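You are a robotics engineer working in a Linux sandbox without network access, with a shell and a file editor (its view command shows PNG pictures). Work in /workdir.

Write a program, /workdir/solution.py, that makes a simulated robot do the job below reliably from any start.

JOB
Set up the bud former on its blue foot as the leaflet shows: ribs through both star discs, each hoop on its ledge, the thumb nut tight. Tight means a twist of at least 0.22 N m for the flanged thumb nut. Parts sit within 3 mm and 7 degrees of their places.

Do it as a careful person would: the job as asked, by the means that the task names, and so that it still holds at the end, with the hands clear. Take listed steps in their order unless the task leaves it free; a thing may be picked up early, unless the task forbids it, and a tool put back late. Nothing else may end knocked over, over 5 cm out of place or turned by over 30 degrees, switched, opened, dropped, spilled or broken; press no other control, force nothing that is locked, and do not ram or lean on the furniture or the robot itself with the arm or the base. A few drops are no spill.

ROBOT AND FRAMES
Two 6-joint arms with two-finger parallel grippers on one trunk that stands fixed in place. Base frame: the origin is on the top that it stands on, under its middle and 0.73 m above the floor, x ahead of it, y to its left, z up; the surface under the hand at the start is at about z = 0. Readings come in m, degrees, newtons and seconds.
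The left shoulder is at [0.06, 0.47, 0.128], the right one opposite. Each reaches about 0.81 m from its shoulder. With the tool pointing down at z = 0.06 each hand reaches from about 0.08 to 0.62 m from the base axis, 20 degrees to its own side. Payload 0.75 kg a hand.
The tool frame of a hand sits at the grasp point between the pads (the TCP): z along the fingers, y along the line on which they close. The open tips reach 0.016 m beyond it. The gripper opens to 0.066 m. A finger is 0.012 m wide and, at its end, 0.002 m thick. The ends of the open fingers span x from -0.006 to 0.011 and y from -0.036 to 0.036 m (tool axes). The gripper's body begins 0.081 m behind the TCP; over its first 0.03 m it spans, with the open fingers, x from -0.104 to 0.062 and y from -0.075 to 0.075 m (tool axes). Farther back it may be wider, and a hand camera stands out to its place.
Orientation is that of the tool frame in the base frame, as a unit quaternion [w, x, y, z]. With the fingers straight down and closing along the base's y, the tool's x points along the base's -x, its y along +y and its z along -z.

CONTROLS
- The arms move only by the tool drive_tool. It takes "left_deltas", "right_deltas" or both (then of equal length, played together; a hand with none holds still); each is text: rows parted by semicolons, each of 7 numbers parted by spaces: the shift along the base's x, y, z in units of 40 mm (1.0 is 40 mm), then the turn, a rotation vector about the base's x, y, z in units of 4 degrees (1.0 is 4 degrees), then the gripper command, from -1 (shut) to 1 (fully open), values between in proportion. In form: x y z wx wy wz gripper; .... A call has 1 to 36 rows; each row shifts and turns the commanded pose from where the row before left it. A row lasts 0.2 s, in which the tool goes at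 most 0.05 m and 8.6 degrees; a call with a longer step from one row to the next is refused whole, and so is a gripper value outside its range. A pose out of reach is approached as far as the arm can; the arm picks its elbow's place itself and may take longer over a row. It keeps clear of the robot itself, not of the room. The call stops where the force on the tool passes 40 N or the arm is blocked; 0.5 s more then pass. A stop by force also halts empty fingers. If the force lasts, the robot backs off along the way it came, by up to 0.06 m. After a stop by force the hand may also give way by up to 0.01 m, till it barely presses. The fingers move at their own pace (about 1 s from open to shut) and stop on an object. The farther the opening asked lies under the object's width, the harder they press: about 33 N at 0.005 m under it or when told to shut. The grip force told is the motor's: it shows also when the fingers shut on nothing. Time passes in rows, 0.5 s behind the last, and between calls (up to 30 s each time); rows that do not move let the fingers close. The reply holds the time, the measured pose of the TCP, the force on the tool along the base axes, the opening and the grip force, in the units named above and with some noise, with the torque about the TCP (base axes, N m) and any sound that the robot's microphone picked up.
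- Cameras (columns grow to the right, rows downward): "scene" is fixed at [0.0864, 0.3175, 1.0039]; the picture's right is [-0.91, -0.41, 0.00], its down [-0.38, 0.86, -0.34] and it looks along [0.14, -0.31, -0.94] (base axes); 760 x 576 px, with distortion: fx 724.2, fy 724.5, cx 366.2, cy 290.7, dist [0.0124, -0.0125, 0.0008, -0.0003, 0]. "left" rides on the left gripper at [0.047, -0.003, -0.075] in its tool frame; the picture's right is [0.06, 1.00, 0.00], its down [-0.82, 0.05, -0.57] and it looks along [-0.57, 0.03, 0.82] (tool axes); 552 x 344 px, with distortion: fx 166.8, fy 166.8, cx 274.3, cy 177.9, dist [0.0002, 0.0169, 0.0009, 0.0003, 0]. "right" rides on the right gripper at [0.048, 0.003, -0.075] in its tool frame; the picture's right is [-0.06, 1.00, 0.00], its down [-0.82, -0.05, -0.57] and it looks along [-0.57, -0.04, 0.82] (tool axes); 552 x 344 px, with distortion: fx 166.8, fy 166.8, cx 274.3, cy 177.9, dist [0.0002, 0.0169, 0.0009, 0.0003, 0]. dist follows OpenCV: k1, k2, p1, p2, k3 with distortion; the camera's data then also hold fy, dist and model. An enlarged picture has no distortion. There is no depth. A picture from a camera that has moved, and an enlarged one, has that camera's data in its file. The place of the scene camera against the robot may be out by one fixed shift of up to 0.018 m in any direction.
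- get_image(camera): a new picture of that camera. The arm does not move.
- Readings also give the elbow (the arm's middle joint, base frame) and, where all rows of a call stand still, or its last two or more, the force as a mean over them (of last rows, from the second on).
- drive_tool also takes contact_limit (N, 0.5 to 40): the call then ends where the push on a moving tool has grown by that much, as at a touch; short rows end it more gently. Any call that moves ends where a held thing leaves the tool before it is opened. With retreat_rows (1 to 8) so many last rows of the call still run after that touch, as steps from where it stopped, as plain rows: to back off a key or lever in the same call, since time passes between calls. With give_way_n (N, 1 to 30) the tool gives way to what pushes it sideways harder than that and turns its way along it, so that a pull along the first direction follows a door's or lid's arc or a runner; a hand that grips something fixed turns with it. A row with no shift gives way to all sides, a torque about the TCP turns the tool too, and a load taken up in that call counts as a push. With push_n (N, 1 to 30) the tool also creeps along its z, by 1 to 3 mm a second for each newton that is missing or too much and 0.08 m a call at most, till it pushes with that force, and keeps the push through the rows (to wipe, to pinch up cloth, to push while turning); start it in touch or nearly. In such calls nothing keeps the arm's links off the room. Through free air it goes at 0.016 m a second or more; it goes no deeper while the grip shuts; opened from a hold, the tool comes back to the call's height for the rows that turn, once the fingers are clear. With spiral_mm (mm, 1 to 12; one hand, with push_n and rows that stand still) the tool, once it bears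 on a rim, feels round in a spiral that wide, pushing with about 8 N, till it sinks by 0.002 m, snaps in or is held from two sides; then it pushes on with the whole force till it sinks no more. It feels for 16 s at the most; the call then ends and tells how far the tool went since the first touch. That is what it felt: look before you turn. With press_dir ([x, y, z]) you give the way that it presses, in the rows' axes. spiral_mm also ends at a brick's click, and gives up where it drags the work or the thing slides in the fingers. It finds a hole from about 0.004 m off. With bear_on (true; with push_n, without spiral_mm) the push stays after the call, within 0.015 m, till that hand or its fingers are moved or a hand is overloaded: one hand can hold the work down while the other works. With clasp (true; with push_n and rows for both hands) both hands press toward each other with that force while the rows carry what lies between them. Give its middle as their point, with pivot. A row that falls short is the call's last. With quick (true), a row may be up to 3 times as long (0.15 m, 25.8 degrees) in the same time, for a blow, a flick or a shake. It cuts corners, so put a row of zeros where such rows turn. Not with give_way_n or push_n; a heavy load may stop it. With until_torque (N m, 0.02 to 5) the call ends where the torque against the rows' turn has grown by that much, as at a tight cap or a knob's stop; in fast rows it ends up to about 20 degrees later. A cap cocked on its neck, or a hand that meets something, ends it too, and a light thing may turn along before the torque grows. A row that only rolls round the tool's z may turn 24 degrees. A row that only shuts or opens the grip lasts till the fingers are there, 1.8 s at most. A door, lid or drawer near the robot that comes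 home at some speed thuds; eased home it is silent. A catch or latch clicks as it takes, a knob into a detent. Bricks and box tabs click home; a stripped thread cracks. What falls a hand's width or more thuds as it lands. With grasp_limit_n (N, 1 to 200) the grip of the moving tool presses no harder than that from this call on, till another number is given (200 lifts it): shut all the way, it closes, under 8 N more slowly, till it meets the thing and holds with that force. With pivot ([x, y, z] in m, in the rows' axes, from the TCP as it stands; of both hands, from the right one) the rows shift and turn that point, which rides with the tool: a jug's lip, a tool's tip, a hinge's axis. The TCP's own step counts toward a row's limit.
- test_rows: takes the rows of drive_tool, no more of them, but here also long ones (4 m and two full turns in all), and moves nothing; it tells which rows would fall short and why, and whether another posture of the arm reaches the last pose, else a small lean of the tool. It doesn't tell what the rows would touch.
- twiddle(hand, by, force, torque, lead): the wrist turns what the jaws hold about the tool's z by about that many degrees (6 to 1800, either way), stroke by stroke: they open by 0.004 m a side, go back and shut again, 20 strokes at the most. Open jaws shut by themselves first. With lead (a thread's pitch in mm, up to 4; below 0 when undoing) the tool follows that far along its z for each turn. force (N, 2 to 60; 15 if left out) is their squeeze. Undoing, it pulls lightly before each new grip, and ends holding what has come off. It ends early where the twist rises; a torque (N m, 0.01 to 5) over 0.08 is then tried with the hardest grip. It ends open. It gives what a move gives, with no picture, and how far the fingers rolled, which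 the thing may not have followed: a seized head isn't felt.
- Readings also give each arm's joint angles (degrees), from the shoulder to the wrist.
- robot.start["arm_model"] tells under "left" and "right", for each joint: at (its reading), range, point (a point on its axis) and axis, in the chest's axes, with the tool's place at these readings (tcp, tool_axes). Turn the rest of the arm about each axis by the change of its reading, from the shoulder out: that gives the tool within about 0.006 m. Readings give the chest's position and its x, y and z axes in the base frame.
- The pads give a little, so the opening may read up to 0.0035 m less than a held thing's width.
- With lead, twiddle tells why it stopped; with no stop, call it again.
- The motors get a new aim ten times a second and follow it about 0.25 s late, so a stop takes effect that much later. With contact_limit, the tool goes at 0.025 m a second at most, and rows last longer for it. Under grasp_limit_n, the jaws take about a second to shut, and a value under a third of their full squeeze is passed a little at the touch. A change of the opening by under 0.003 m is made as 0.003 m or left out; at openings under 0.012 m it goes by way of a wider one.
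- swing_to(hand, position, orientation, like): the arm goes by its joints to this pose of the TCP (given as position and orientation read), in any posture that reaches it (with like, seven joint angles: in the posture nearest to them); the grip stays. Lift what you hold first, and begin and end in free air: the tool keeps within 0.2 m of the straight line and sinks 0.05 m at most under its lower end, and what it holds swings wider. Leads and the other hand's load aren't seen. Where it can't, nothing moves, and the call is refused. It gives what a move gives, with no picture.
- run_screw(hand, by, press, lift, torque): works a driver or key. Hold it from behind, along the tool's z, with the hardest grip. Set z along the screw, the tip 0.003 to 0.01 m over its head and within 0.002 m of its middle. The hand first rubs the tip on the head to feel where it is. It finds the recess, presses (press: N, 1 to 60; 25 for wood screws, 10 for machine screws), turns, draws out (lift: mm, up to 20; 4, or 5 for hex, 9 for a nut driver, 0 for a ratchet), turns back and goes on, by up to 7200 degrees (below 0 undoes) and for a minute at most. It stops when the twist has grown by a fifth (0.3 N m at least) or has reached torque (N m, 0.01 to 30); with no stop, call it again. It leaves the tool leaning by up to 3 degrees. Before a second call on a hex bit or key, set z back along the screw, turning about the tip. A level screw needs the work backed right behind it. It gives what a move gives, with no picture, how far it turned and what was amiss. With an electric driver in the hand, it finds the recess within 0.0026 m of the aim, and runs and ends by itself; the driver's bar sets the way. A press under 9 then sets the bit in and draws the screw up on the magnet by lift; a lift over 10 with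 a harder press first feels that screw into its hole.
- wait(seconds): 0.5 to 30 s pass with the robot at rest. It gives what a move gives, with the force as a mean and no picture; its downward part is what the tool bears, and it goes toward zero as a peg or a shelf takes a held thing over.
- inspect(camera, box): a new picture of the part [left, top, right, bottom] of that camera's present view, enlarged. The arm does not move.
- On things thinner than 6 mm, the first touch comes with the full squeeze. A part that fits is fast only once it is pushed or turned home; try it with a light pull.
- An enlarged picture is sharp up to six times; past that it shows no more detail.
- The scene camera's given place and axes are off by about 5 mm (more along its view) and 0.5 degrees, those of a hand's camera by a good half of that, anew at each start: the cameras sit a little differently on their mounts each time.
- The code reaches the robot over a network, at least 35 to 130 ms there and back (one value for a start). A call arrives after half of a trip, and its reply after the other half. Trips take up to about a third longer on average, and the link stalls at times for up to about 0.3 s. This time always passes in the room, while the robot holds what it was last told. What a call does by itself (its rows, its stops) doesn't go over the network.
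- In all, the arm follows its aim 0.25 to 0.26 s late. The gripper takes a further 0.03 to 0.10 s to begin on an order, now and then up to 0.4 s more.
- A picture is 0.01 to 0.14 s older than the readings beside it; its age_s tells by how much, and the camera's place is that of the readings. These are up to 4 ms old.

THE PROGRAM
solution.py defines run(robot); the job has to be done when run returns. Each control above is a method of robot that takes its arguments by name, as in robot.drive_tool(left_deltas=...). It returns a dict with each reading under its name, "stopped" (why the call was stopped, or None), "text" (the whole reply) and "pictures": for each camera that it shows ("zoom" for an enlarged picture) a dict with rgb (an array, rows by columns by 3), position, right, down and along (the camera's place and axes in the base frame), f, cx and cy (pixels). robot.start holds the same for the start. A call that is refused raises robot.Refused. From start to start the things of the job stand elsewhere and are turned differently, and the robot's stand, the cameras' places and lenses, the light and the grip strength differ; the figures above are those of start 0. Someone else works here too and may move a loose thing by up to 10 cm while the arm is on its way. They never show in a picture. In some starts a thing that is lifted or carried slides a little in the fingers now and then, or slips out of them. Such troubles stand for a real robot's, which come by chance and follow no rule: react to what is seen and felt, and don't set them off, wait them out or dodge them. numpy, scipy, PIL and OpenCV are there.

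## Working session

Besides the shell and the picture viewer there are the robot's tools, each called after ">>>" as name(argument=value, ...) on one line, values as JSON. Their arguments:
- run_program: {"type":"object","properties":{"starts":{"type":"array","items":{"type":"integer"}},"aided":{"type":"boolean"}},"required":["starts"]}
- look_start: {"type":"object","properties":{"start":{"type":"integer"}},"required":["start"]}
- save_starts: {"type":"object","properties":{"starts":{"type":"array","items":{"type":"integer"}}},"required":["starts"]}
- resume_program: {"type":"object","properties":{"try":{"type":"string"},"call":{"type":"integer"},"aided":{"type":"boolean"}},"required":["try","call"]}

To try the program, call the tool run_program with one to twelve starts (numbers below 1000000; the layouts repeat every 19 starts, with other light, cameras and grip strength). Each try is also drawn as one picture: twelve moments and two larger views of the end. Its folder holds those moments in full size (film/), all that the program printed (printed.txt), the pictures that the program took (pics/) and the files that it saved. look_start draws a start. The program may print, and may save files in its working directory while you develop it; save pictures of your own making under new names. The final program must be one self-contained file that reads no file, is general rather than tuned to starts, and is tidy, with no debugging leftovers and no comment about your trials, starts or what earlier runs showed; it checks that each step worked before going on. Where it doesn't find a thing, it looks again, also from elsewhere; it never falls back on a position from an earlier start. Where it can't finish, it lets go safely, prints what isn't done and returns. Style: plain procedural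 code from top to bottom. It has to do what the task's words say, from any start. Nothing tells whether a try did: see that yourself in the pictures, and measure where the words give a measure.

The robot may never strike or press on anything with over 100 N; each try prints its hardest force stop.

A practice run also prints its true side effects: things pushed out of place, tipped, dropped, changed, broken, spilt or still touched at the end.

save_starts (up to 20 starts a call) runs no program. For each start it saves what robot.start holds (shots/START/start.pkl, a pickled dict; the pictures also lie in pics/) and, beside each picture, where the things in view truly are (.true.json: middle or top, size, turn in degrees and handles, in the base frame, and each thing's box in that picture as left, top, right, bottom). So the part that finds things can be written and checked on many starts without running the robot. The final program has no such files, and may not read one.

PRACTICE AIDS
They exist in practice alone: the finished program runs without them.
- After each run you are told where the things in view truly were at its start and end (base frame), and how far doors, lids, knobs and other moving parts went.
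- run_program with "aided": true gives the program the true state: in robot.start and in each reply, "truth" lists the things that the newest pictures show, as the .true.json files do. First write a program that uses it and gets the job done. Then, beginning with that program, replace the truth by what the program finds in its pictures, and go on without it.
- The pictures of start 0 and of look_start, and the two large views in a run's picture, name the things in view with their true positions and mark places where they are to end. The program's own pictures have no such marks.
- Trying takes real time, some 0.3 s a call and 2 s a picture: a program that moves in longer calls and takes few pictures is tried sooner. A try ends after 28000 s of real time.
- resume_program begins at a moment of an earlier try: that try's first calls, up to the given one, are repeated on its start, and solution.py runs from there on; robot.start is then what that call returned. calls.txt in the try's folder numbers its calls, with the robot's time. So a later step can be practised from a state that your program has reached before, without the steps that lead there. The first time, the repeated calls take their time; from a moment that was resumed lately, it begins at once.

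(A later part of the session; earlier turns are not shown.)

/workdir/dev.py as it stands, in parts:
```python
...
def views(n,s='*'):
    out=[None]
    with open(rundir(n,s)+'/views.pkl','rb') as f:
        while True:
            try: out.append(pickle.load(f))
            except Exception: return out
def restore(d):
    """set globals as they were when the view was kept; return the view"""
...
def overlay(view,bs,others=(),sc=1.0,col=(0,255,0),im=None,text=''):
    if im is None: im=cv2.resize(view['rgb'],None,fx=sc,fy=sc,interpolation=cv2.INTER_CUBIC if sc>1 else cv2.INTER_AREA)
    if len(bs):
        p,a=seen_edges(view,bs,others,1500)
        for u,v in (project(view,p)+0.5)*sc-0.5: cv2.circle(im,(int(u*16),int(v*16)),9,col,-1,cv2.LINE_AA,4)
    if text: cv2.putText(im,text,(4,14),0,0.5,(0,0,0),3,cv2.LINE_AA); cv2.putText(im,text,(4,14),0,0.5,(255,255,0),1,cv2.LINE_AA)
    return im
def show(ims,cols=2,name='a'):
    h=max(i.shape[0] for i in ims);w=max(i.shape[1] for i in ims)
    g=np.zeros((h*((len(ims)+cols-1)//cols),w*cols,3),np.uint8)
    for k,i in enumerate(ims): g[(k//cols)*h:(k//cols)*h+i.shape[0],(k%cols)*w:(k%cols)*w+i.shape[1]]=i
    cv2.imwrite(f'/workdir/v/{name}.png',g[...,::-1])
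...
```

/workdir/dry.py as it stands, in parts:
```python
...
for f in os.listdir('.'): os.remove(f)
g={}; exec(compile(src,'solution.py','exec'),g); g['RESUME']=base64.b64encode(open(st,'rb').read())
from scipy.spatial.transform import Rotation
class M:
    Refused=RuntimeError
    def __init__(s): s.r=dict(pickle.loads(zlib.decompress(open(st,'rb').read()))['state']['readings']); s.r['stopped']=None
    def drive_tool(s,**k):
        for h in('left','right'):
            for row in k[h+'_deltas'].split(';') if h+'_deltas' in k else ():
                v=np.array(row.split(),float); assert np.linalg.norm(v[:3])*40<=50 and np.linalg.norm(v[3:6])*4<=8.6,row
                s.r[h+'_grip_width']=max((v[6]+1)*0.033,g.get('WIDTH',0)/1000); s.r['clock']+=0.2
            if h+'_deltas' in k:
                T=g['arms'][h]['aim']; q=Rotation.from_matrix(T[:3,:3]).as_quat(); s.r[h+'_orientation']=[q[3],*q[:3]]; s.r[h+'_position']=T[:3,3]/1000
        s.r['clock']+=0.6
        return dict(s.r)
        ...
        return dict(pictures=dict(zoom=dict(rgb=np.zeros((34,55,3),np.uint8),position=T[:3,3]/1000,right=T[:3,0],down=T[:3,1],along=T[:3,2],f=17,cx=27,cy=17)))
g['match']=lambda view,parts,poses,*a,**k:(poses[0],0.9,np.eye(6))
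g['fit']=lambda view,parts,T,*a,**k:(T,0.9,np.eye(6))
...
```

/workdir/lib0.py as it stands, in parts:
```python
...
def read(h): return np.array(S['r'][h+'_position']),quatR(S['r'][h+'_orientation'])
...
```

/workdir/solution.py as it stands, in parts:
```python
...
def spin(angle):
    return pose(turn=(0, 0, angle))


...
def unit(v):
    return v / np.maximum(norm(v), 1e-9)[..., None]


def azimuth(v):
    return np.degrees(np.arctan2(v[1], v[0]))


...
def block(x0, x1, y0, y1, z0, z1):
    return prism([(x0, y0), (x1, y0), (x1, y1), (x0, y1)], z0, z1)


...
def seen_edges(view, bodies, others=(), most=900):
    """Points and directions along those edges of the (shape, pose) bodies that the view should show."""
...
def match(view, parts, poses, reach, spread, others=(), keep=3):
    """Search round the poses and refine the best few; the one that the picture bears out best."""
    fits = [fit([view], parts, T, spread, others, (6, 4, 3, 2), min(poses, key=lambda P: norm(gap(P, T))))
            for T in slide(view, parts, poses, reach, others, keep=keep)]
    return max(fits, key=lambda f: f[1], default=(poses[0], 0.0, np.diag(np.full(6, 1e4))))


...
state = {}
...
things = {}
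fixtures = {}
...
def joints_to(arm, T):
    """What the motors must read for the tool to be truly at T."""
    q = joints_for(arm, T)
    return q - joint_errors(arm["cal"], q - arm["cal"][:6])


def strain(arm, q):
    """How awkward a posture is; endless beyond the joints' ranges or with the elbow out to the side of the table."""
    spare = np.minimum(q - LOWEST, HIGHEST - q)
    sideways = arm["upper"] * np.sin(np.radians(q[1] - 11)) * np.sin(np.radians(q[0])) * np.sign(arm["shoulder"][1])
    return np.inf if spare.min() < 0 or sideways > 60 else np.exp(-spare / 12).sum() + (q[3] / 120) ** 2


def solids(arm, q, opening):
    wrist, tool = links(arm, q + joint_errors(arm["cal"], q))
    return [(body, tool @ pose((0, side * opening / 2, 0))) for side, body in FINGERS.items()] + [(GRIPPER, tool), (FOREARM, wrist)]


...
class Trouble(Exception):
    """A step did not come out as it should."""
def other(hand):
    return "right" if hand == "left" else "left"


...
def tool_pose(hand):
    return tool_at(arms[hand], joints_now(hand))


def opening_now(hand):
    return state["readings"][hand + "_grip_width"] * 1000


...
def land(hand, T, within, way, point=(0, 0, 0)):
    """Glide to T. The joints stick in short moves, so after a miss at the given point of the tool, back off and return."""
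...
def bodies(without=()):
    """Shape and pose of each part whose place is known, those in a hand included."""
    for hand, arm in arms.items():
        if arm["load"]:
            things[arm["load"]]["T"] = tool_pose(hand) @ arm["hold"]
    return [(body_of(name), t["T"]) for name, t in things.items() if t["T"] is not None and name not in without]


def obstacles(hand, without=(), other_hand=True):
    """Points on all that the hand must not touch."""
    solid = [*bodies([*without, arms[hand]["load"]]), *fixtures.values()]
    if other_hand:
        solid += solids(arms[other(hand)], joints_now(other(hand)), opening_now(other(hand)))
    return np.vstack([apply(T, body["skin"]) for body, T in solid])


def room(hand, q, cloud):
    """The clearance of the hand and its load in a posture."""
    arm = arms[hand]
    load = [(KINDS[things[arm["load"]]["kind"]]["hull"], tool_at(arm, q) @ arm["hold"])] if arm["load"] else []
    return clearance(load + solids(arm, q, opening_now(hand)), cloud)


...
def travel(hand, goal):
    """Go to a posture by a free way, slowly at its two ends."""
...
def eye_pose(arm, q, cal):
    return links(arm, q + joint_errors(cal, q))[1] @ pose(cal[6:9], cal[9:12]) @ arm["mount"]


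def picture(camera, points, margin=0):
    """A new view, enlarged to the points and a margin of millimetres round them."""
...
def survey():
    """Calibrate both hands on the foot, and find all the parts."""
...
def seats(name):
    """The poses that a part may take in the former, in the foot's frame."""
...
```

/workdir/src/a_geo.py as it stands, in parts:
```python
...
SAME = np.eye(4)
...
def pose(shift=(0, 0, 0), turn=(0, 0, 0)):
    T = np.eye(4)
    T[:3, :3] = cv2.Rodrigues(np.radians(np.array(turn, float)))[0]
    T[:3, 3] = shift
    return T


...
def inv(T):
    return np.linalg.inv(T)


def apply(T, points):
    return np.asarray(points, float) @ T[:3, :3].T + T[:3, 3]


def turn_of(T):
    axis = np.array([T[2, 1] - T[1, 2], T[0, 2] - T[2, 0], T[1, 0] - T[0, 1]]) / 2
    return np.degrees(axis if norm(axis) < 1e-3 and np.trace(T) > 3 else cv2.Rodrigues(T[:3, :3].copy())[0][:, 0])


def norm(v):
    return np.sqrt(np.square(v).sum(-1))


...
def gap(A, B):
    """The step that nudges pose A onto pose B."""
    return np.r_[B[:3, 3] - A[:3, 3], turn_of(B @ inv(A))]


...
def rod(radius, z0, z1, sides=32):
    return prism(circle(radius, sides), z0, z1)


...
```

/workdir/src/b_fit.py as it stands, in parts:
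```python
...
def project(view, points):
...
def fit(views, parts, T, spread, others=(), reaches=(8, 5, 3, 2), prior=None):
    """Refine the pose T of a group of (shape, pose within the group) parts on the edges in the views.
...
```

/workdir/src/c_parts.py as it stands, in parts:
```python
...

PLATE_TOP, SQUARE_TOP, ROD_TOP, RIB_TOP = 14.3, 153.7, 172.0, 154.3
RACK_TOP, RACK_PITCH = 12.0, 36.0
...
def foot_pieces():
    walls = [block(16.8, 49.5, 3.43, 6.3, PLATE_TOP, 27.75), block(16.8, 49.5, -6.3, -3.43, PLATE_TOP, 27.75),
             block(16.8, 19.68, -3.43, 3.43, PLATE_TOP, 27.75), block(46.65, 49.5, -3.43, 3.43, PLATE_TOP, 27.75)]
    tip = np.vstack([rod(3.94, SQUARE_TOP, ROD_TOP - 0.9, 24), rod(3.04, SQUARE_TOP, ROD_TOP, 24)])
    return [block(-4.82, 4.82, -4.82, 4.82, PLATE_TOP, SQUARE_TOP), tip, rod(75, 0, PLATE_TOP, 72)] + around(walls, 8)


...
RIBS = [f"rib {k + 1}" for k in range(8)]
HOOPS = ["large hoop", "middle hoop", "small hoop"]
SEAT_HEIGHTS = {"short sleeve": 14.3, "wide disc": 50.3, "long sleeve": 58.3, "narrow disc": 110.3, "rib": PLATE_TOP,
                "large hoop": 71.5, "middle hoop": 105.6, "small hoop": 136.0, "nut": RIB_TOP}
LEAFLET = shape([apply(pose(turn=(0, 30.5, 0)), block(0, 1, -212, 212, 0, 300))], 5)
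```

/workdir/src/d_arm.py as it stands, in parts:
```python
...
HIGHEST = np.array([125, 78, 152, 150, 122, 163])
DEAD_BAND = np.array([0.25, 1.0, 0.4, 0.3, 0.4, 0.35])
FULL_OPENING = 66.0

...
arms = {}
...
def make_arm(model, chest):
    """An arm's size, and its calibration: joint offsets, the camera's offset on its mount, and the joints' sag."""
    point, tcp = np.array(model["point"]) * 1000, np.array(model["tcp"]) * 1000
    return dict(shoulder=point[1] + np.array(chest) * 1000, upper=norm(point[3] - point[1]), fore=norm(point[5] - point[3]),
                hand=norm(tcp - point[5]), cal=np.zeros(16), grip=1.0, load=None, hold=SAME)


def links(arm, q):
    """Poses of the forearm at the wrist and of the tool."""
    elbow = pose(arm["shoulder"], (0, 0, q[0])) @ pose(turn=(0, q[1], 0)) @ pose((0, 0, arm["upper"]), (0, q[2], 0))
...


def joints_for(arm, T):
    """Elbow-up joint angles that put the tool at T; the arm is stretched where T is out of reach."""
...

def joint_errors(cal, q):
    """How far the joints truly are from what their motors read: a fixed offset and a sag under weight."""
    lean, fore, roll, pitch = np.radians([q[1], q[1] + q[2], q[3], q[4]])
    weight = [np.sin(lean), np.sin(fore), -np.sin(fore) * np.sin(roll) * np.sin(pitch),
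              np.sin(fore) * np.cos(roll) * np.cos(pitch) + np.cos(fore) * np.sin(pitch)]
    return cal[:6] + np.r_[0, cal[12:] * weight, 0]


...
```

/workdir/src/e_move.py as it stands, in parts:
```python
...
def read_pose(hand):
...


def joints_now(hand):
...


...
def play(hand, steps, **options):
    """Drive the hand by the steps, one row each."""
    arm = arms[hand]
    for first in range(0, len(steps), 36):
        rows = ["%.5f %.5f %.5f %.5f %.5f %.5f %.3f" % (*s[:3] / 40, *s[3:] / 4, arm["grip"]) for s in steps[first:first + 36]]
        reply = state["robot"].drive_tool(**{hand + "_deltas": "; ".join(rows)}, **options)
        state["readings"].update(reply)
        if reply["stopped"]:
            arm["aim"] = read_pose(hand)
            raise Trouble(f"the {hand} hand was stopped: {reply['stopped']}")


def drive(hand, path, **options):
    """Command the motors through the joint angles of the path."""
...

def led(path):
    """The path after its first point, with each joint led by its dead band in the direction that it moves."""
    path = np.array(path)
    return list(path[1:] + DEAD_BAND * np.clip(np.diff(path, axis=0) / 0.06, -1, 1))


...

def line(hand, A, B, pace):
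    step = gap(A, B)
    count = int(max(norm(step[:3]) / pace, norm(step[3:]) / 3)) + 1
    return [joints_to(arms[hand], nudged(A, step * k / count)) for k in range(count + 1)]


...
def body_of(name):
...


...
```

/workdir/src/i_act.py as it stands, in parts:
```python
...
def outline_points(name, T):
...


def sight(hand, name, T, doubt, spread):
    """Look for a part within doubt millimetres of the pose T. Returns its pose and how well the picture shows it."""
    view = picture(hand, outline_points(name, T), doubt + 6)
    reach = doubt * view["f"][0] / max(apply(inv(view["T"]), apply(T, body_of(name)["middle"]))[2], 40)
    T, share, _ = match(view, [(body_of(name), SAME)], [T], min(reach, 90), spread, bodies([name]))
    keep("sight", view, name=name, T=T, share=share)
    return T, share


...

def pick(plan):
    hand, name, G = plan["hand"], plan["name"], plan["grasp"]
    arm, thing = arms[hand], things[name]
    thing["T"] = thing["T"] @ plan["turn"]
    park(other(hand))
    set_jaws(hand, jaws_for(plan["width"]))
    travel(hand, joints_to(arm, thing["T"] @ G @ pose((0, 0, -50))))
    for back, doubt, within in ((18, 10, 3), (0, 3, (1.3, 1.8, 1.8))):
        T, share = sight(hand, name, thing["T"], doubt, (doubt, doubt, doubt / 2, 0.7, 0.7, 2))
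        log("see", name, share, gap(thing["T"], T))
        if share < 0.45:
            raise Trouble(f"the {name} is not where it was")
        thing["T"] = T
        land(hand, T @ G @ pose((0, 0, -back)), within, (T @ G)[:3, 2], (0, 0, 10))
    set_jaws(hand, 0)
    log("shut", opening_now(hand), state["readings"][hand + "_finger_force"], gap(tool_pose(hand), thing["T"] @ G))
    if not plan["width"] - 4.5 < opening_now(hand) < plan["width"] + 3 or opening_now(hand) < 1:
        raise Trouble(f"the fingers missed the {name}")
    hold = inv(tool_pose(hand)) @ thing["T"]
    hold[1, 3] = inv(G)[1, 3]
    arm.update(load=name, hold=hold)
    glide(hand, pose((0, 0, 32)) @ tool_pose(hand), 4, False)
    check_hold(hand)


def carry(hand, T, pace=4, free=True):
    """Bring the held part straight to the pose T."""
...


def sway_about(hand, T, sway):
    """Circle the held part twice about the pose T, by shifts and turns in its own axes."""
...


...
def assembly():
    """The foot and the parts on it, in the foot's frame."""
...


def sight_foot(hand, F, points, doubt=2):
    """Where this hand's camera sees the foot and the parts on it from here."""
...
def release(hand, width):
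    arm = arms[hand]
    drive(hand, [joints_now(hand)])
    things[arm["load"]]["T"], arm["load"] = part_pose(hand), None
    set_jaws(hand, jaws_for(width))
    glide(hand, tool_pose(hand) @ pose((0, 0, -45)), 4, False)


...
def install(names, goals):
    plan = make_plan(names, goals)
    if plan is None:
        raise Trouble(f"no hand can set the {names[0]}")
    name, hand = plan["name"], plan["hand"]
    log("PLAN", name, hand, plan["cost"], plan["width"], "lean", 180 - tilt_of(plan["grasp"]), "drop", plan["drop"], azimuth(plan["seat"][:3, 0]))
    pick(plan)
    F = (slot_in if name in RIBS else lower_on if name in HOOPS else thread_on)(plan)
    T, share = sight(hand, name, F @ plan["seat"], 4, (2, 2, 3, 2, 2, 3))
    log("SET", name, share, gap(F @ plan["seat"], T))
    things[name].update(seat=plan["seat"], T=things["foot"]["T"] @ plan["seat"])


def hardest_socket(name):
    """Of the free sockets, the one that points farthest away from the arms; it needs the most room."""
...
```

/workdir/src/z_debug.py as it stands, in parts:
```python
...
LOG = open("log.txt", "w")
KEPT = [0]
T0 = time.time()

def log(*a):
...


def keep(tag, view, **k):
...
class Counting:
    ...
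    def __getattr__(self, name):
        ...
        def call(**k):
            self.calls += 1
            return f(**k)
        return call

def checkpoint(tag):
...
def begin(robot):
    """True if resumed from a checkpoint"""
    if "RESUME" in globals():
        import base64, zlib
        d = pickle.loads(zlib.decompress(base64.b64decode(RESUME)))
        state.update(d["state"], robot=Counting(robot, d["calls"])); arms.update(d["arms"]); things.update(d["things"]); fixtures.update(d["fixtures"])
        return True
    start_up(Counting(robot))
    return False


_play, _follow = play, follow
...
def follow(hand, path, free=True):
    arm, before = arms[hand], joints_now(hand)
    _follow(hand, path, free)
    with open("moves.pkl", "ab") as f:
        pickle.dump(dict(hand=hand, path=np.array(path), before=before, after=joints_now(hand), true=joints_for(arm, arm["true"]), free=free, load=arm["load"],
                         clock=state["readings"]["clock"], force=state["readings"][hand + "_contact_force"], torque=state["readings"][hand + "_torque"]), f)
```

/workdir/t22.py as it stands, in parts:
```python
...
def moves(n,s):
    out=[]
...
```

```bash
cd /workdir && cp -r src src_v1 && python3 - <<'E'
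import re
s=open('src/d_arm.py').read()
s=s.replace('''DEAD_BAND = np.array([0.25, 1.0, 0.4, 0.3, 0.4, 0.35])
''','''FRICTION = np.array([0.2, 0.62, 0.28, 0.2, 0.28, 0.25])
SAG = np.array([0, -0.9, -0.45, -0.4, -0.15, 0])
AIM_DOUBT = np.diag(np.r_[8, 8, 10, 1.5, 1.5, 1.5, np.zeros(12)] ** 2)
''')
s=s.replace('''hand=norm(tcp - point[5]), cal=np.zeros(16), grip=1.0, load=None, hold=SAME)''','''hand=norm(tcp - point[5]), cal=np.zeros(16), grip=1.0, load=None, hold=SAME, lag=np.r_[FRICTION, SAG],
                doubt=AIM_DOUBT + np.diag(np.r_[np.zeros(6), 0.05 + 0.15 * FRICTION, 0.15 * SAG] ** 2))''')
s=s.replace('''def joint_errors(cal, q):
    """How far the joints truly are from what their motors read: a fixed offset and a sag under weight."""
    lean, fore, roll, pitch = np.radians([q[1], q[1] + q[2], q[3], q[4]])
    weight = [np.sin(lean), np.sin(fore), -np.sin(fore) * np.sin(roll) * np.sin(pitch),
              np.sin(fore) * np.cos(roll) * np.cos(pitch) + np.cos(fore) * np.sin(pitch)]
    return cal[:6] + np.r_[0, cal[12:] * weight, 0]
''','''def leverage(q):
    """How hard the arm's weight pulls on each joint, as a share of the most that it can."""
    lean, fore, roll, pitch = np.radians([q[1], q[1] + q[2], q[3], q[4]])
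    return np.array([0, np.sin(lean), np.sin(fore), -np.sin(fore) * np.sin(roll) * np.sin(pitch),
                     np.sin(fore) * np.cos(roll) * np.cos(pitch) + np.cos(fore) * np.sin(pitch), 0])


def joint_errors(cal, q):
    """How far the joints truly are from what their motors read: a fixed offset and a sag under weight."""
    return cal[:6] + np.r_[0, cal[12:], 0] * leverage(q)
''')
open('src/d_arm.py','w').write(s)
s=open('src/e_move.py').read()
a=s.index('def led(path)'); b=s.index('def line(hand')
s=s[:a]+'''def lag_terms(q, way):
    """How far the motors trail their command in a posture, for each unit of friction and of sag."""
    load = leverage(q)
    load[1] += 0.85 * load[2]
    return np.hstack([np.diag(way * (1 - 0.55 * SAG * np.abs(load))), np.diag(load)])


def learn_lag(hand, goal, way, moved):
    """After a free move, what the moving joints missed tells where the command really is and how they trail it."""
    arm, q = arms[hand], joints_now(hand)
    miss, T = (q - goal)[moved], links(arm, q)[1]
    slopes = [joints_for(arm, pose(d[:3]) @ T @ pose(turn=d[3:])) - q for d in np.eye(6) / 10]
    H = np.hstack([10 * np.transpose(slopes), -lag_terms(q, way)])[moved]
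    P = arm["doubt"] + AIM_DOUBT * (0.002 + max(np.abs(miss).max() - 1, 0) ** 2)
    gain = P @ H.T @ np.linalg.inv(H @ P @ H.T + 0.04 * np.eye(len(H)))
    fix = gain @ miss
    arm.update(aim=pose(fix[:3]) @ arm["aim"] @ pose(turn=fix[3:6]), lag=arm["lag"] + fix[6:], doubt=P - gain @ H @ P)


def follow(hand, path, free=True):
    """Follow the path and come to rest at its end. Each joint is led by as much as it trails its command."""
    arm, path = arms[hand], np.array(path)
    ways, before = np.clip(np.diff(path, axis=0) / 0.025, -1, 1), joints_now(hand)
    rows = [q + lag_terms(q, way) @ arm["lag"] for q, way in zip([*path[1:], path[-1]], [*ways, np.zeros(6)])]
    drive(hand, rows[:-1] + rows[-2:-1] * 2 + rows[-1:])
    moved = (np.abs(ways[-4:].mean(0)) == 1) & (np.abs(joints_now(hand) - before) > 0.5)
    if free and moved.any():
        learn_lag(hand, path[-1], ways[-1], moved)


'''+s[b:]
s=s.replace('''            arm["aim"] = read_pose(hand)
            raise''','''            arm.update(aim=read_pose(hand), doubt=arm["doubt"] + AIM_DOUBT)
            raise''')
open('src/e_move.py','w').write(s)
s=open('src/i_act.py').read()
s=s.replace("    drive(hand, [joints_now(hand)])\n","    follow(hand, [joints_now(hand)] * 2, False)\n")
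open('src/i_act.py','w').write(s)
E
cat > t25.py <<'E'
# offline test of learn_lag on recorded moves: replay recorded commands, predict misses
from t22 import *
np.set_printoptions(precision=2,suppress=True,linewidth=220)
DB=np.array([0.25, 1.0, 0.4, 0.3, 0.4, 0.35])
for s in '0128':
  M=moves(15,s); V=views(15,s); restore(V[1])
  for hand in arms:
    arm=arms[hand]; arm.update(lag=np.r_[FRICTION, SAG],doubt=AIM_DOUBT + np.diag(np.r_[np.zeros(6), 0.05 + 0.15 * FRICTION, 0.15 * SAG] ** 2))
    off=SAME.copy(); rot=SAME.copy(); E=[]; EP=[]
    for m in M:
        if m['hand']!=hand or not m['free']: continue
        d=np.diff(m['path'],axis=0); ways=np.clip(d/0.025,-1,1); lead=DB*np.clip(d[-1]/0.06,-1,1)
        moved=(np.abs(ways[-4:].mean(0))==1)&(np.abs(m['after']-m['before'])>0.5)
        if not moved.any(): continue
        A=off@links(arm,m['true'])[1]@rot; arm['aim']=A
        goal=joints_for(arm,A)+lead-lag_terms(m['after'],ways[-1])@arm['lag']
        import builtins
        globals()['joints_now']=lambda h:m['after']; learn_lag.__globals__['joints_now']=lambda h:m['after']
        E.append(np.where(moved,m['after']-goal,np.nan)); EP.append(gap(links(arm,m['after'])[1],links(arm,np.where(moved,goal,m['after']))[1])[:3])
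        learn_lag(hand,goal,ways[-1],moved)
        B=arm['aim']; rot=rot@pose(turn=turn_of(inv(A)@B)); off=pose(B[:3,3]-A[:3,3])@off
    E=np.array(E); EP=np.array(EP)
    print(s,hand,len(E),'med|e|',np.nanmedian(np.abs(E[2:]),0),'cart med',np.median(np.abs(EP[2:]),0),'p90',np.percentile(np.abs(EP[2:]),90,axis=0),'\n   lag',arm['lag'])
E
python3 t25.py
```

```text
0 left 68 med|e| [0.1  0.19 0.2  0.14 0.14 0.15] cart med [0.53 0.77 0.87] p90 [1.55 1.83 3.21] 
   lag [ 0.2   0.68  0.24  0.21  0.28  0.26  0.   -0.95 -0.42 -0.4  -0.15  0.  ]
0 right 23 med|e| [0.07 0.1  0.19 0.11 0.13 0.12] cart med [0.48 0.67 0.75] p90 [1.29 1.81 1.57] 
   lag [ 0.19  0.68  0.26  0.22  0.23  0.22  0.   -0.96 -0.45 -0.4  -0.15  0.  ]
1 left 37 med|e| [0.1  0.13 0.16 0.09 0.21 0.17] cart med [0.49 0.67 0.95] p90 [1.27 1.24 2.74] 
   lag [ 0.22  0.71  0.33  0.18  0.25  0.24  0.   -0.93 -0.48 -0.41 -0.15  0.  ]
1 right 25 med|e| [0.07 0.21 0.28 0.21 0.13 0.24] cart med [0.47 0.69 1.47] p90 [1.43 1.61 2.6 ] 
   lag [ 0.21  0.67  0.47  0.18  0.33  0.29  0.   -0.94 -0.48 -0.4  -0.15  0.  ]
2 left 52 med|e| [0.06 0.13 0.17 0.13 0.13 0.1 ] cart med [0.41 0.5  0.86] p90 [1.11 1.07 2.52] 
   lag [ 0.18  0.62  0.26  0.22  0.27  0.25  0.   -0.98 -0.42 -0.41 -0.15  0.  ]
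2 right 15 med|e| [0.11 0.22 0.21 0.16 0.1  0.13] cart med [0.6  0.35 0.77] p90 [1.09 1.46 1.48] 
   lag [ 0.17  0.61  0.35  0.18  0.27  0.26  0.   -0.96 -0.43 -0.41 -0.15  0.  ]
8 left 17 med|e| [0.04 0.1  0.17 0.12 0.18 0.12] cart med [0.48 0.47 0.89] p90 [1.11 1.33 1.98] 
   lag [ 0.17  0.65  0.31  0.17  0.21  0.22  0.   -0.9  -0.45 -0.4  -0.15  0.  ]
8 right 15 med|e| [0.06 0.14 0.13 0.19 0.1  0.22] cart med [0.33 0.38 0.46] p90 [0.76 0.97 1.26] 
   lag [ 0.2   0.64  0.31  0.23  0.25  0.24  0.   -0.92 -0.44 -0.4  -0.15  0.  ]
```

```bash
cd /workdir && python3 - <<'E'
s=open('src/d_arm.py').read()
s=s.replace('''FRICTION = np.array([0.2, 0.62, 0.28, 0.2, 0.28, 0.25])
SAG = np.array([0, -0.9, -0.45, -0.4, -0.15, 0])
AIM_DOUBT = np.diag(np.r_[8, 8, 10, 1.5, 1.5, 1.5, np.zeros(12)] ** 2)
''','''FRICTION = np.array([0.19, 0.67, 0.3, 0.2, 0.27, 0.25])
SAG = np.array([0, -0.95, -0.45, -0.4, -0.15, 0])
AIM_DOUBT = np.diag(np.square([8, 8, 10, 1.5, 1.5, 1.5]))
''')
s=s.replace('''hold=SAME, lag=np.r_[FRICTION, SAG],
                doubt=AIM_DOUBT + np.diag(np.r_[np.zeros(6), 0.05 + 0.15 * FRICTION, 0.15 * SAG] ** 2))''','''hold=SAME, doubt=AIM_DOUBT)''')
open('src/d_arm.py','w').write(s)
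s=open('src/e_move.py').read()
a=s.index('def lag_terms'); b=s.index('def line(hand')
s=s[:a]+'''def lag(q, way):
    """How far each motor trails its command in a posture while it turns that way, by weight and by friction."""
    load = leverage(q)
    sag = SAG * (load + (0, 0.85 * load[2], 0, 0, 0, 0))
    return sag + way * FRICTION * (1 + 0.55 * np.abs(sag))


def correct_aim(hand, goal, moved):
    """After a move in free air, what the moving joints missed tells where the command really is."""
    arm, q = arms[hand], joints_now(hand)
    miss, T = (q - goal)[moved], links(arm, q)[1]
    H = np.transpose([10 * (joints_for(arm, pose(d[:3]) @ T @ pose(turn=d[3:])) - q) for d in np.eye(6) / 10])[moved]
    P = arm["doubt"] + AIM_DOUBT * (0.002 + max(np.abs(miss).max() - 1, 0) ** 2)
    gain = P @ H.T @ np.linalg.inv(H @ P @ H.T + 0.04 * np.eye(len(H)))
    fix = gain @ miss
    arm.update(aim=pose(fix[:3]) @ arm["aim"] @ pose(turn=fix[3:]), doubt=P - gain @ H @ P)


def follow(hand, path, free=True):
    """Follow the path and come to rest at its end. Each joint is led by as much as it trails its command."""
    ways, before = np.clip(np.diff(path, axis=0) / 0.025, -1, 1), joints_now(hand)
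    rows = [q + lag(q, way) for q, way in zip(path[1:], ways)]
    drive(hand, rows + [rows[-1]] * 2 + [path[-1] + lag(path[-1], 0)])
    moved = (np.abs(ways[-4:].mean(0)) == 1) & (np.abs(joints_now(hand) - before) > 0.5)
    if free and moved.any():
        correct_aim(hand, path[-1], moved)


'''+s[b:]
s=s.replace('doubt=arm["doubt"] + AIM_DOUBT)','doubt=AIM_DOUBT)')
open('src/e_move.py','w').write(s)
E
cat > t26.py <<'E'
from dev import *
ims=[]
for s,i in (('0',4),('2',12)):
    V=views(15,s); d=V[i]; v=restore(d); T=fit([v],[(body_of('foot'),SAME)],d['info']['T'],(5,5,5,2,2,2),(),(3,2,2))[0]
    uv=project(v,apply(T,rod(78,0,30))); x0,y0=np.maximum(uv.min(0),0).astype(int); x1,y1=uv.max(0).astype(int)
    sc=700/(x1-x0)
    for bs in ([],[(body_of('foot'),T)]):
        im=overlay(v,bs,sc=sc); ims.append(im[int(y0*sc):int(y1*sc),int(x0*sc):int(x1*sc)])
show(ims,2)
E
python3 t26.py
```

```text
Traceback (most recent call last):
  File "/workdir/t26.py", line 4, in <module>
    V=views(15,s); d=V[i]; v=restore(d); T=fit([v],[(body_of('foot'),SAME)],d['info']['T'],(5,5,5,2,2,2),(),(3,2,2))[0]
                                                                            ~~~~~~~~~^^^^^
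KeyError: 'T'
```

View /workdir/v/a.png

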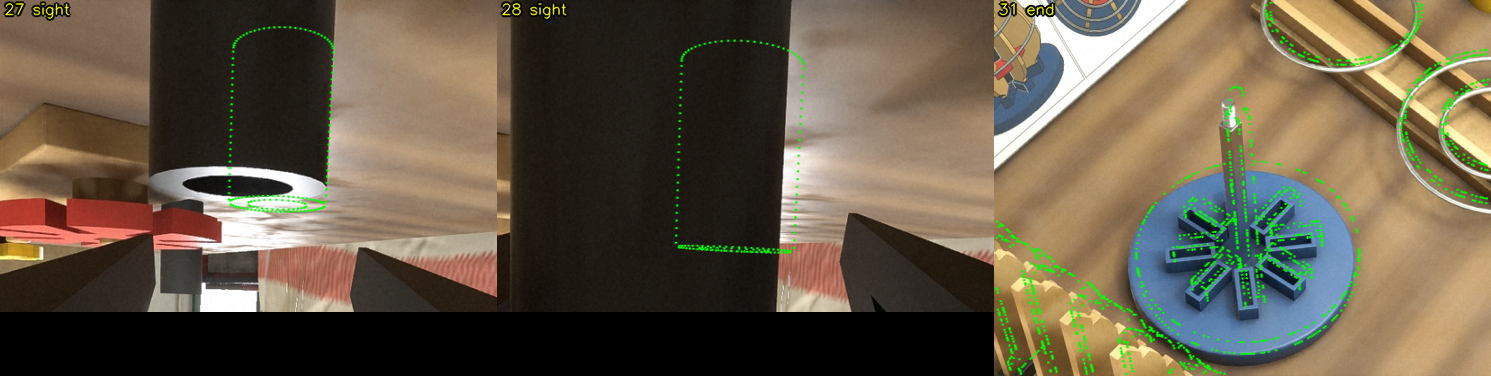

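```bash
cd /workdir && sed -i "s/('2',12)/('2',17)/" t26.py && python3 t26.py
```

```text
(no output)
```

View /workdir/v/a.png

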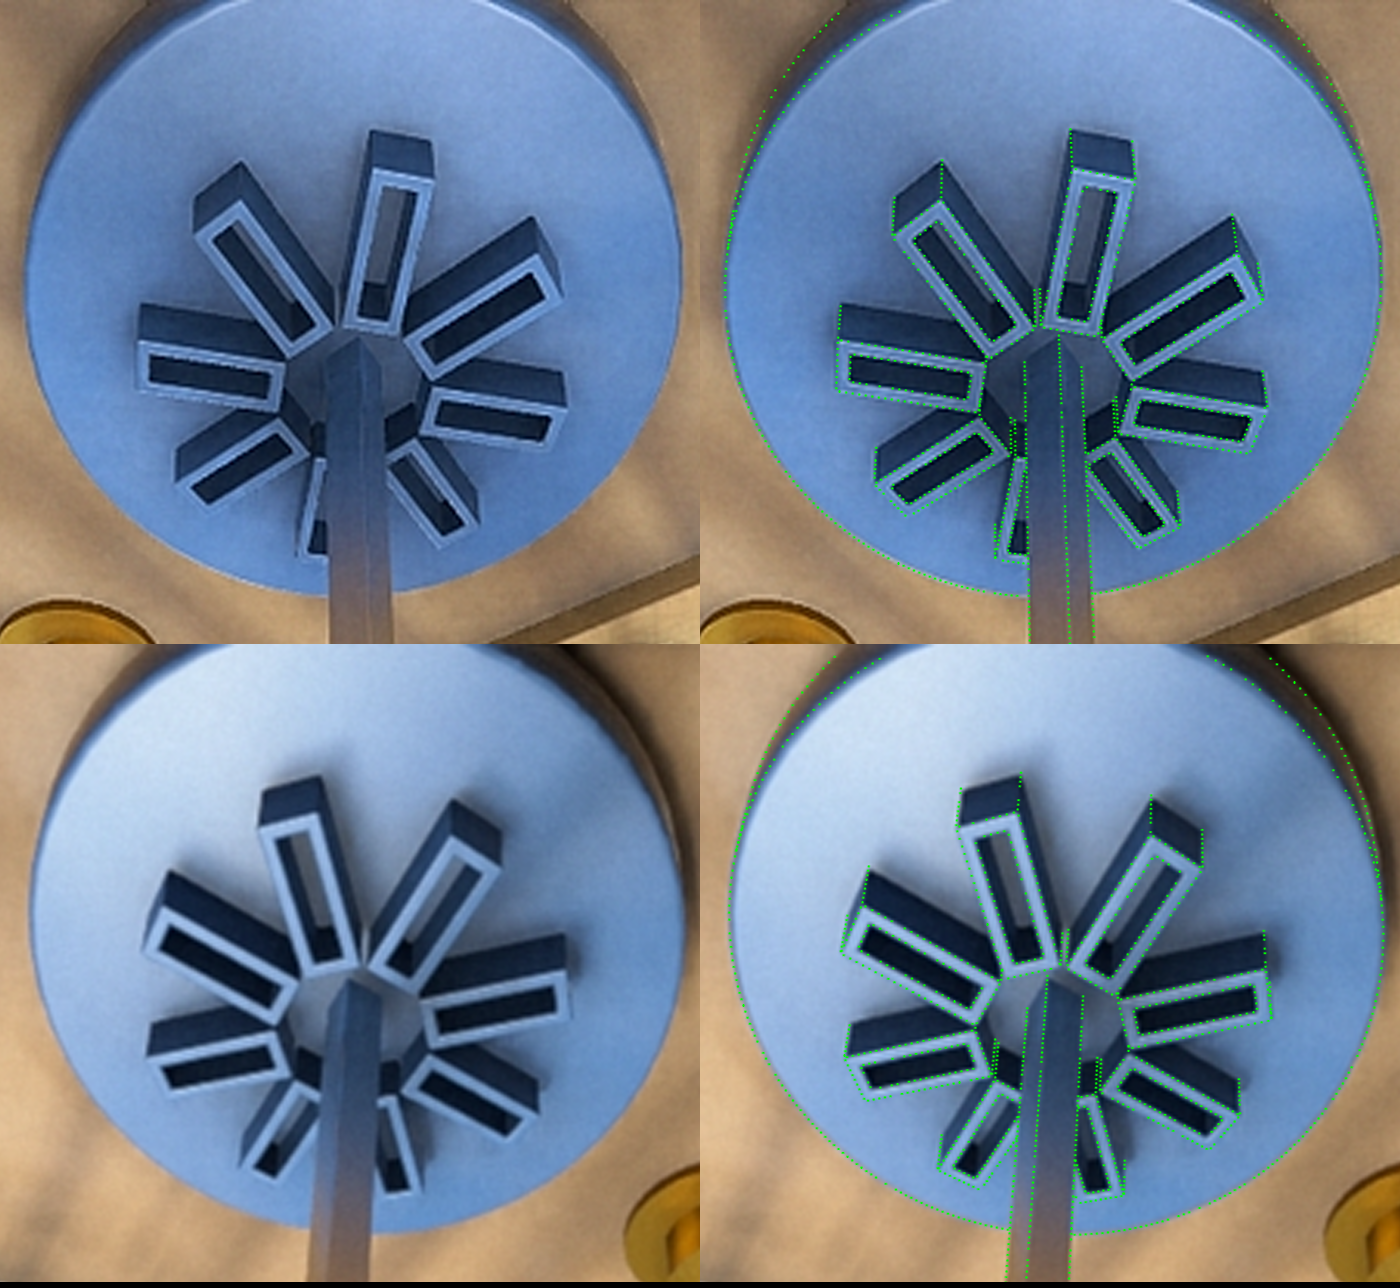

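```bash
cd /workdir && python3 - <<'E'
s=open('src/c_parts.py').read()
s=s.replace("PLATE_TOP, SQUARE_TOP, ROD_TOP, RIB_TOP = 14.3, 153.7, 172.0, 154.3","PLATE_TOP, SOCKET_TOP, SQUARE_TOP, ROD_TOP, RIB_TOP = 16.0, 27.9, 153.7, 172.0, 156.0")
s=s.replace("PLATE_TOP, 27.75)","PLATE_TOP, SOCKET_TOP)").replace("rod(75, 0, PLATE_TOP, 72)","rod(75, 0, PLATE_TOP - 1.5, 72)")
s=s.replace('''{"short sleeve": 14.3, "wide disc": 50.3, "long sleeve": 58.3, "narrow disc": 110.3, "rib": PLATE_TOP,
                "large hoop": 71.5, "middle hoop": 105.6, "small hoop": 136.0, "nut": RIB_TOP}''','''{"short sleeve": PLATE_TOP, "wide disc": 52, "long sleeve": 60, "narrow disc": 112, "rib": PLATE_TOP,
                "large hoop": 73, "middle hoop": 107, "small hoop": 137.5, "nut": RIB_TOP}''')
open('src/c_parts.py','w').write(s)

s=open('src/i_act.py').read()
a=s.index('def sight(hand'); b=s.index('def pick(plan)')
s=s[:a]+'''def sight(hand, name, poses, doubt, spread, view=None):
    """Look for a part within doubt millimetres of one of the poses. Returns its pose and how well the picture shows it."""
    view = view or picture(hand, np.vstack([outline_points(name, T) for T in poses]), doubt + 6)
    reach = doubt * view["f"][0] / max(apply(inv(view["T"]), apply(poses[0], body_of(name)["middle"]))[2], 40)
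    T, share, _ = match(view, [(body_of(name), SAME)], poses, min(reach, 90), spread, bodies([name]))
    keep("sight", view, name=name, T=T, share=share)
    return T, share


def part_pose(hand):
    return tool_pose(hand) @ arms[hand]["hold"]


def check_hold(hand, swing=4):
    """Measure how the part sits in the fingers. Above all, it may have swung about the line between the pads."""
    arm, T, pads = arms[hand], part_pose(hand), tool_pose(hand) @ pose((2.5, 0, 10))
    axes = np.kron(np.eye(2), pads[:3, :3])
    axes[:3, 3:] = np.radians(np.cross(pads[:3, :3].T, T[:3, 3] - pads[:3, 3])).T
    poses = [pads @ pose(turn=(0, a, 0)) @ inv(pads) @ T for a in range(-swing, swing + 1, 2)]
    T, share = sight(hand, arm["load"], poses, 2, axes @ np.diag(np.square([1, 0.7, 1, 1.2, 2, 1.2])) @ axes.T)
    log("hold", share, gap(SAME, inv(pads) @ T @ inv(part_pose(hand)) @ pads), opening_now(hand))
    if share > 0.5:
        arm["hold"] = inv(tool_pose(hand)) @ T
    return share


'''+s[b:]
s=s.replace('sight(hand, name, thing["T"], doubt,','sight(hand, name, [thing["T"]], doubt,').replace('sight(hand, name, F @ plan["seat"], 4,','sight(hand, name, [F @ plan["seat"]], 4,')
s=s.replace("share < 0.45","share < 0.55")
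open('src/i_act.py','w').write(s)

s=open('src/z_debug.py').read()
s=s.replace('''            return f(**k)
''','''            r = f(**k)
            if name == "drive_tool":
                t = r["text"].split("\\n")[0]
                import re
                key = re.sub(r"[-0-9.]+", "#", t)[:60]
                if key not in SEEN:
                    SEEN.add(key); log("TEXT", r["text"][:400].replace("\\n", " | "))
            return r
''').replace("KEPT = [0]","KEPT = [0]\nSEEN = set()")
s=s.replace('''        d = pickle.loads(zlib.decompress(base64.b64decode(RESUME)))
''','''        ds = [pickle.loads(zlib.decompress(base64.b64decode(r))) for r in RESUME]
        d = min(ds, key=lambda d: abs(d["state"]["readings"]["clock"] - robot.start["clock"]) + 1000 * sum(norm(np.array(d["state"]["readings"][h + "_position"]) - robot.start[h + "_position"]) for h in ("left", "right")))
''').replace('''fixtures.update(d["fixtures"])
''','''fixtures.update(d["fixtures"])
        for arm in arms.values():
            arm.setdefault("doubt", AIM_DOUBT)
''')
s=s.replace('''    _follow(hand, path, free)
''','''    _follow(hand, path, free)
    if free and np.abs(joints_now(hand) - path[-1]).max() > 2.5:
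        log("BIG MISS", joints_now(hand) - path[-1], state["readings"]["text"][:300].replace("\\n", " | "))
''')
open('src/z_debug.py','w').write(s)
E
cat > build.sh <<'E'
#!/bin/bash
# build.sh [exp.py] [state files...]
cd /workdir; cat src/[a-y]_*.py src/z_debug.py ${1:-exp.py} > solution.py; shift
if [ -n "$1" ]; then echo "RESUME = [" >> solution.py; for f in "$@"; do echo "'$(base64 -w0 $f)'," >> solution.py; done; echo "]" >> solution.py; fi
python3 -m py_compile solution.py
E
sed -i "s/g\['RESUME'\]=base64.b64encode(open(st,'rb').read())/g['RESUME']=[base64.b64encode(open(st,'rb').read())]/; s/s.r\['stopped'\]=None/s.r['stopped']=None; s.r['text']=''; s.start=dict(s.r)/" dry.py
cat > exp.py <<'E'


def observer(hand, S):
    """dev: put the other hand where it sees the rib's foot best"""
    eye = other(hand); arm = arms[eye]; target = apply(S, (30, 0, 50)); best = (-1, None)
    work = [(b, T) for out in (36, 0) for b, T in solids(arms[hand], joints_to(arms[hand], S @ pose((out, 0, 10)) @ inv(arms[hand]["hold"])), 6)]
    cloud = np.vstack([obstacles(eye, (), False)] + [apply(T, b["skin"]) for b, T in work])
    for turn, tilt in product(range(-90, 91, 15), (50, 65, 80)):
        gaze = spin(azimuth(target - arm["shoulder"]) + turn) @ pose(turn=(0, 180 - tilt, 0))
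        T = pose(target) @ gaze @ pose((0, 0, -300), (0, 10, 0)) @ pose(-arm["mount"][:3, 3])
        q = joints_to(arm, T)
        if strain(arm, q) < 3 and room(eye, q, cloud) > 30:
            v = dict(state["lenses"][eye], T=eye_pose(arm, q, arm["cal"]))
            p, _ = seen_edges(v, [(body_of(RIBS[0]), S @ pose((0, 0, 14)))], bodies([arms[hand]["load"]]) + work[4:])
            score = (p[:, 2] < 90).sum() * (0.3 + abs(unit(target - v["T"][:3, 3]) @ S[:3, 1]))
            best = max(best, (score, q), key=lambda b: b[0])
    log("observer", best[0])
    state["watch"] = None
    if best[1] is not None:
        fixtures["work"] = dict(skin=cloud), SAME
        try:
            travel(eye, best[1])
            state["watch"] = things["foot"]["T"]
        except Trouble:
            pass
        del fixtures["work"]


def rel(S, T, point):
    D = inv(S) @ T
    return np.r_[apply(D, point) - point, turn_of(D)]


def watch(hand, tag, F, seat):
    own = inv(F @ seat) @ part_pose(hand)
    if state["watch"] is None:
        return log("W", tag, "own", rel(SAME, own, (33, 0, 0)))
    name, E = arms[hand]["load"], state["watch"]
    view = picture(other(hand), apply(E @ seat, block(0, 80, -10, 10, -5, 130)), 5)
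    load = [(body_of(name), E @ seat @ own)]
    E, s1, _ = match(view, assembly(), [E], 25, (3, 3, 3, 0.4, 0.4, 0.5), load)
    state["watch"] = E
    pads = E @ seat @ own @ inv(arms[hand]["hold"]) @ pose((2.5, 0, 10))
    poses = [pads @ pose(turn=(0, a, 0)) @ inv(pads) @ E @ seat @ own for a in range(-6, 7, 1)]
    T, s2, _ = match(view, [(body_of(name), SAME)], poses, 12, (2, 1, 2, 0.7, 1, 0.7), [(b, E @ P) for b, P in assembly()])
    keep("watch", view, name=name, T=T, share=s2)
    log("W", tag, "own", rel(SAME, own, (33, 0, 0)), "obs", rel(E @ seat, T, (33, 0, 0)), s1, s2)


def through(hand, poses, pace):
    """Carry the held part through the poses."""
    stops = [tool_pose(hand)] + [T @ inv(arms[hand]["hold"]) for T in poses]
    follow(hand, [joints_now(hand)] + [q for A, B in zip(stops, stops[1:]) for q in line(hand, A, B, pace)[1:]], False)


def slot_in(plan):
    hand, seat, F = plan["hand"], plan["seat"], things["foot"]["T"]
    arm = arms[hand]

    def rib_at(out, side, lean, yaw, up=16):
        return F @ seat @ pose((20 + out, side, up + 24), (0, lean, 0)) @ spin(yaw) @ pose((-20, 0, -24))

    def reached(z):
        return apply(inv(F @ seat) @ part_pose(hand), (20, 0, z))[0] - 20

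    travel(hand, joints_to(arm, rib_at(36, 0, 0, 0) @ inv(arm["hold"])))
    observer(hand, F @ seat)
    check_hold(hand)
    F = sight_foot(hand, F, rod(50, 14, 120))
    view, sides = picture(hand, apply(F @ seat, block(0, 45, -25, 25, 36, 104)), 5), []
    for disc, radius in (("wide disc", 42), ("narrow disc", 33)):
        D = F @ things[disc]["seat"]
        T, share = sight(hand, disc, [D @ spin(a) for a in range(-4, 5, 1)], 1, (0.3, 0.3, 0.3, 0.2, 0.2, 1), view)
        sides.append(np.radians(gap(D, T)[5]) * radius if share > 0.5 else 0)
        log(disc, share, gap(D, T))
    watch(hand, "ready", F, seat)
    for k, (mouth, z, yaw) in enumerate(((22, 24, 10), (13 - 4.2, 84, 5))):
        for shift in (0, 1.5, -1.5, 3, -3):
            y = sides[k] + shift
            land(hand, rib_at(mouth + 4, y - 2, 4, yaw) @ inv(arm["hold"]), (2, 1, 2.5), -(F @ seat)[:3, 0], apply(arm["hold"], (20, 0, z)))
            through(hand, [rib_at(mouth - 1.5, y - 2, 4, yaw), rib_at(mouth - 4.5, y + 3, 4, yaw), rib_at(mouth - 7, y, 4, 0)], 1)
            check_hold(hand, 8)
            watch(hand, f"disc{k}", F, seat)
            log("reached", reached(24), reached(84))
            if reached(z) < (22, 13)[k] - 3:
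                break
            carry(hand, rib_at(mouth + 8, y, 4, 0), 3, False)
        else:
            raise Trouble("no slot")
    carry(hand, rib_at(1, 0, 0, 0), 2, False)
    check_hold(hand)
    watch(hand, "in", F, seat)
    grid = np.mgrid[-4:4.1:0.2, -3:3.1:0.2].reshape(2, -1).T
    chance = np.exp(-0.5 * ((grid / (1.3, 0.9)) ** 2).sum(1))
    for hop in range(16):
        x, y = grid[np.argmax([chance @ np.exp(-norm(grid - g) ** 2) for g in grid])]
        through(hand, [rib_at(x, y, 0, 0, 16), rib_at(x, y, 0, 0, 6)], 2)
        at = apply(inv(F @ seat) @ part_pose(hand), (33, 0, 0)) - (33, 0, 0)
        log("hop", hop, x, y, at)
        if at[2] < 9.5:
            break
        watch(hand, "hop", F, seat)
        if hop % 2:
            sway_about(hand, rib_at(x, y, 0, 0, 6), np.array([1.5, 1.5, 0, 0, 0, 0]))
            watch(hand, "swayed", F, seat)
            if (inv(F @ seat) @ part_pose(hand))[2, 3] < 9:
                break
        chance *= 1 - 0.8 * np.exp(-0.5 * (norm(grid - at[:2]) / 0.5) ** 2)
        carry(hand, rib_at(*at[:2], 0, 0, 17), 3, False)
        check_hold(hand)
    else:
        raise Trouble("no socket")
    carry(hand, rib_at(*at[:2], 0, 0, -1), 2, False)
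    check_hold(hand)
    watch(hand, "home", F, seat)
    release(hand, plan["width"])
    return F


def run(robot):
    try:
        if not begin(robot):
            survey()
            log([n for n, t in things.items() if t["T"] is None])
        for name in ["short sleeve", "wide disc", "long sleeve", "narrow disc"]:
            if things[name]["seat"] is None:
                checkpoint(name)
                install([name], seats(name))
        while names := [r for r in RIBS if things[r]["seat"] is None]:
            checkpoint("rib")
            install(names, [hardest_socket(names[0])])
            if len(names) == 6:
                break
        checkpoint("end")
    except Exception:
        log(traceback.format_exc()); print(traceback.format_exc()[-150:])
        for hand in arms:
            keep("end", picture(hand, [tool_pose(hand)[:3, 3]], 80))
        keep("end", picture("scene", [things["foot"]["T"][:3, 3] + 80 * Z], 120))
E
./build.sh && time python3 dry.py runs/015_start0/state_191.pkl; tail -30 /tmp/dry/log.txt | cut -c1-150
```

```text
~~~^^^^^^^^^^^^
  File "solution.py", line 691, in route
    raise Trouble(f"no free way for the {hand} hand")
Trouble: no free way for the left hand

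 496.6    0 PLAN rib 6 left 4.04 6 lean 30.0 drop 0 0.0
  File "solution.py", line 1491, in run
  File "solution.py", line 1258, in install
  File "solution.py", line 1426, in slot_in
  File "solution.py", line 696, in travel
  File "solution.py", line 691, in route
    raise Trouble(f"no free way for the {hand} hand")
Trouble: no free way for the left hand

 515.6    1 land [ -7.46   0.91 -10.81] [-1.04 -1.31  0.04]
 520.0    1 land [ -7.46   0.91 -10.81] [-1.04 -1.31  0.04]
 520.0    1 pic 2 sight 0.9 rib 6
 520.0    1 see rib 6 0.9 [ 0.  0.  0. -0.  0. -0.]
 523.2    1 land [ -7.75   1.23 -10.91] [-1.07 -1.3   0.05]
 527.6    1 land [ -7.75   1.23 -10.91] [-1.07 -1.3   0.05]
 532.0    1 land [ -7.75   1.23 -10.91] [-1.07 -1.3   0.05]
 536.4    1 land [ -7.75   1.23 -10.91] [-1.07 -1.3   0.05]
 537.2    1 shut 6.0 0.1 [  2.1   -1.28 -16.36   1.12   1.47  -0.14]
 540.2    1 pic 3 sight 0.9 rib 6
 540.2    1 hold 0.9 [ 0. -0.  0. -0. -4. -0.] 6.0
 540.2   12 Traceback (most recent call last):
  File "solution.py", line 1491, in run
    install(names, [hardest_socket(names[0])])
    ~~~~~~~^^^^^^^^^^^^^^^^^^^^^^^^^^^^^^^^^^^
  File "solution.py", line 1258, in install
    F = (slot_in if name in RIBS else lower_on if name in HOOPS else thread_on)(plan)
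  File "solution.py", line 1426, in slot_in
    travel(hand, joints_to(arm, rib_at(36, 0, 0, 0) @ inv(arm["hold"])))
    ~~~~~~^^^^^^^^^^^^^^^^^^^^^^^^^^^^^^^^^^^^^^^^^^^^^^^^^^^^^^^^^^^^^^
  File "solution.py", line 696, in travel
    path = spaced(arms[hand], route(hand, goal), 7)
                              ~~~~~^^^^^^^^^^^^
  File "solution.py", line 691, in route
    raise Trouble(f"no free way for the {hand} hand")
Trouble: no free way for the left hand

 540.2   12 pic 4 end 
 540.2   12 pic 5 end 
 540.2   12 pic 6 end 
real	0m13.591s
user	0m13.874s
sys	0m0.076s
```

```bash
cd /workdir && python3 - <<'E'
s=open('dry.py').read()
s=s.replace("T=g['arms'][h]['aim'];","a=g['arms'][h]; q=g['joints_for'](a,a['aim']); q=q-g['lag'](q-g['lag'](q,0),0); T=g['links'](a,q)[1];")
s=s.replace("(poses[0],0.9","(poses[len(poses)//2],0.9")
open('dry.py','w').write(s)
E
time python3 dry.py runs/015_start0/state_191.pkl; grep -v pic /tmp/dry/log.txt | tail -22 | cut -c1-190
```

```text
 496.6    1 PLAN rib 6 left 4.04 6 lean 30.0 drop 0 0.0
 565.2    2 PLAN rib 1 left 2.89 6 lean 10.0 drop 0 45.0
 630.0    4 PLAN rib 3 left 2.52 6 lean 20.0 drop 0 90.0

 651.4    5 hold 0.9 [-0. -0.  0. -0.  0.  0.] 6.0
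 662.8    6 observer 152.75
 669.8    6 hold 0.9 [-0.  0. -0. -0.  0. -0.] 6.0
 669.8    6 foot 0.9 [0. 0. 0. 0. 0. 0.]
 669.8    6 wide disc 0.9 [0. 0. 0. 0. 0. 0.]
 669.8    6 narrow disc 0.9 [0. 0. 0. 0. 0. 0.]
 669.8    6 W ready own [36.  0. 16.  0. -0. -0.] obs [36.  0. 16.  0. -0. -0.] 0.9 0.9
 671.8    6 land [ 0. -0. -0.] [ 0.  0. -0.]
 677.2    6 hold 0.9 [0. 0. 0. 0. 0. 0.] 6.0
 677.2    6 W disc0 own [13.3   0.   15.15  0.    4.   -0.  ] obs [13.3   0.   15.15  0.    4.   -0.  ] 0.9 0.9
 677.2    6 reached 15.0 19.19
 678.8    6 land [ 0. -0. -0.] [ 0.  0. -0.]
 683.8    6 hold 0.9 [ 0.  0.  0.  0. -0. -0.] 6.0
 683.8    6 W disc1 own [ 0.1   0.   15.15  0.    4.   -0.  ] obs [ 0.1   0.   15.15  0.    4.   -0.  ] 0.9 0.9
 683.8    6 reached 1.8 5.99
 685.6    6 hold 0.9 [ 0.  0. -0.  0. -0. -0.] 6.0
 685.6    6 W in own [ 1.  0. 16.  0. -0. -0.] obs [ 1.  0. 16.  0. -0. -0.] 0.9 0.9
 688.2    6 hop 0 0.0 0.0 [0. 0. 6.]
 690.2    6 hold 0.9 [-0.  0.  0. -0.  0.  0.] 6.0
 690.2    6 W home own [ 0.  0. -1.  0. -0. -0.] obs [ 0.  0. -1.  0. -0. -0.] 0.9 0.9
 696.0    6 SET rib 3 0.9 [0. 0. 0. 0. 0. 0.]
 696.0    6 CHECKPOINT end 304
real	0m8.111s
user	0m8.392s
sys	0m0.096s
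```

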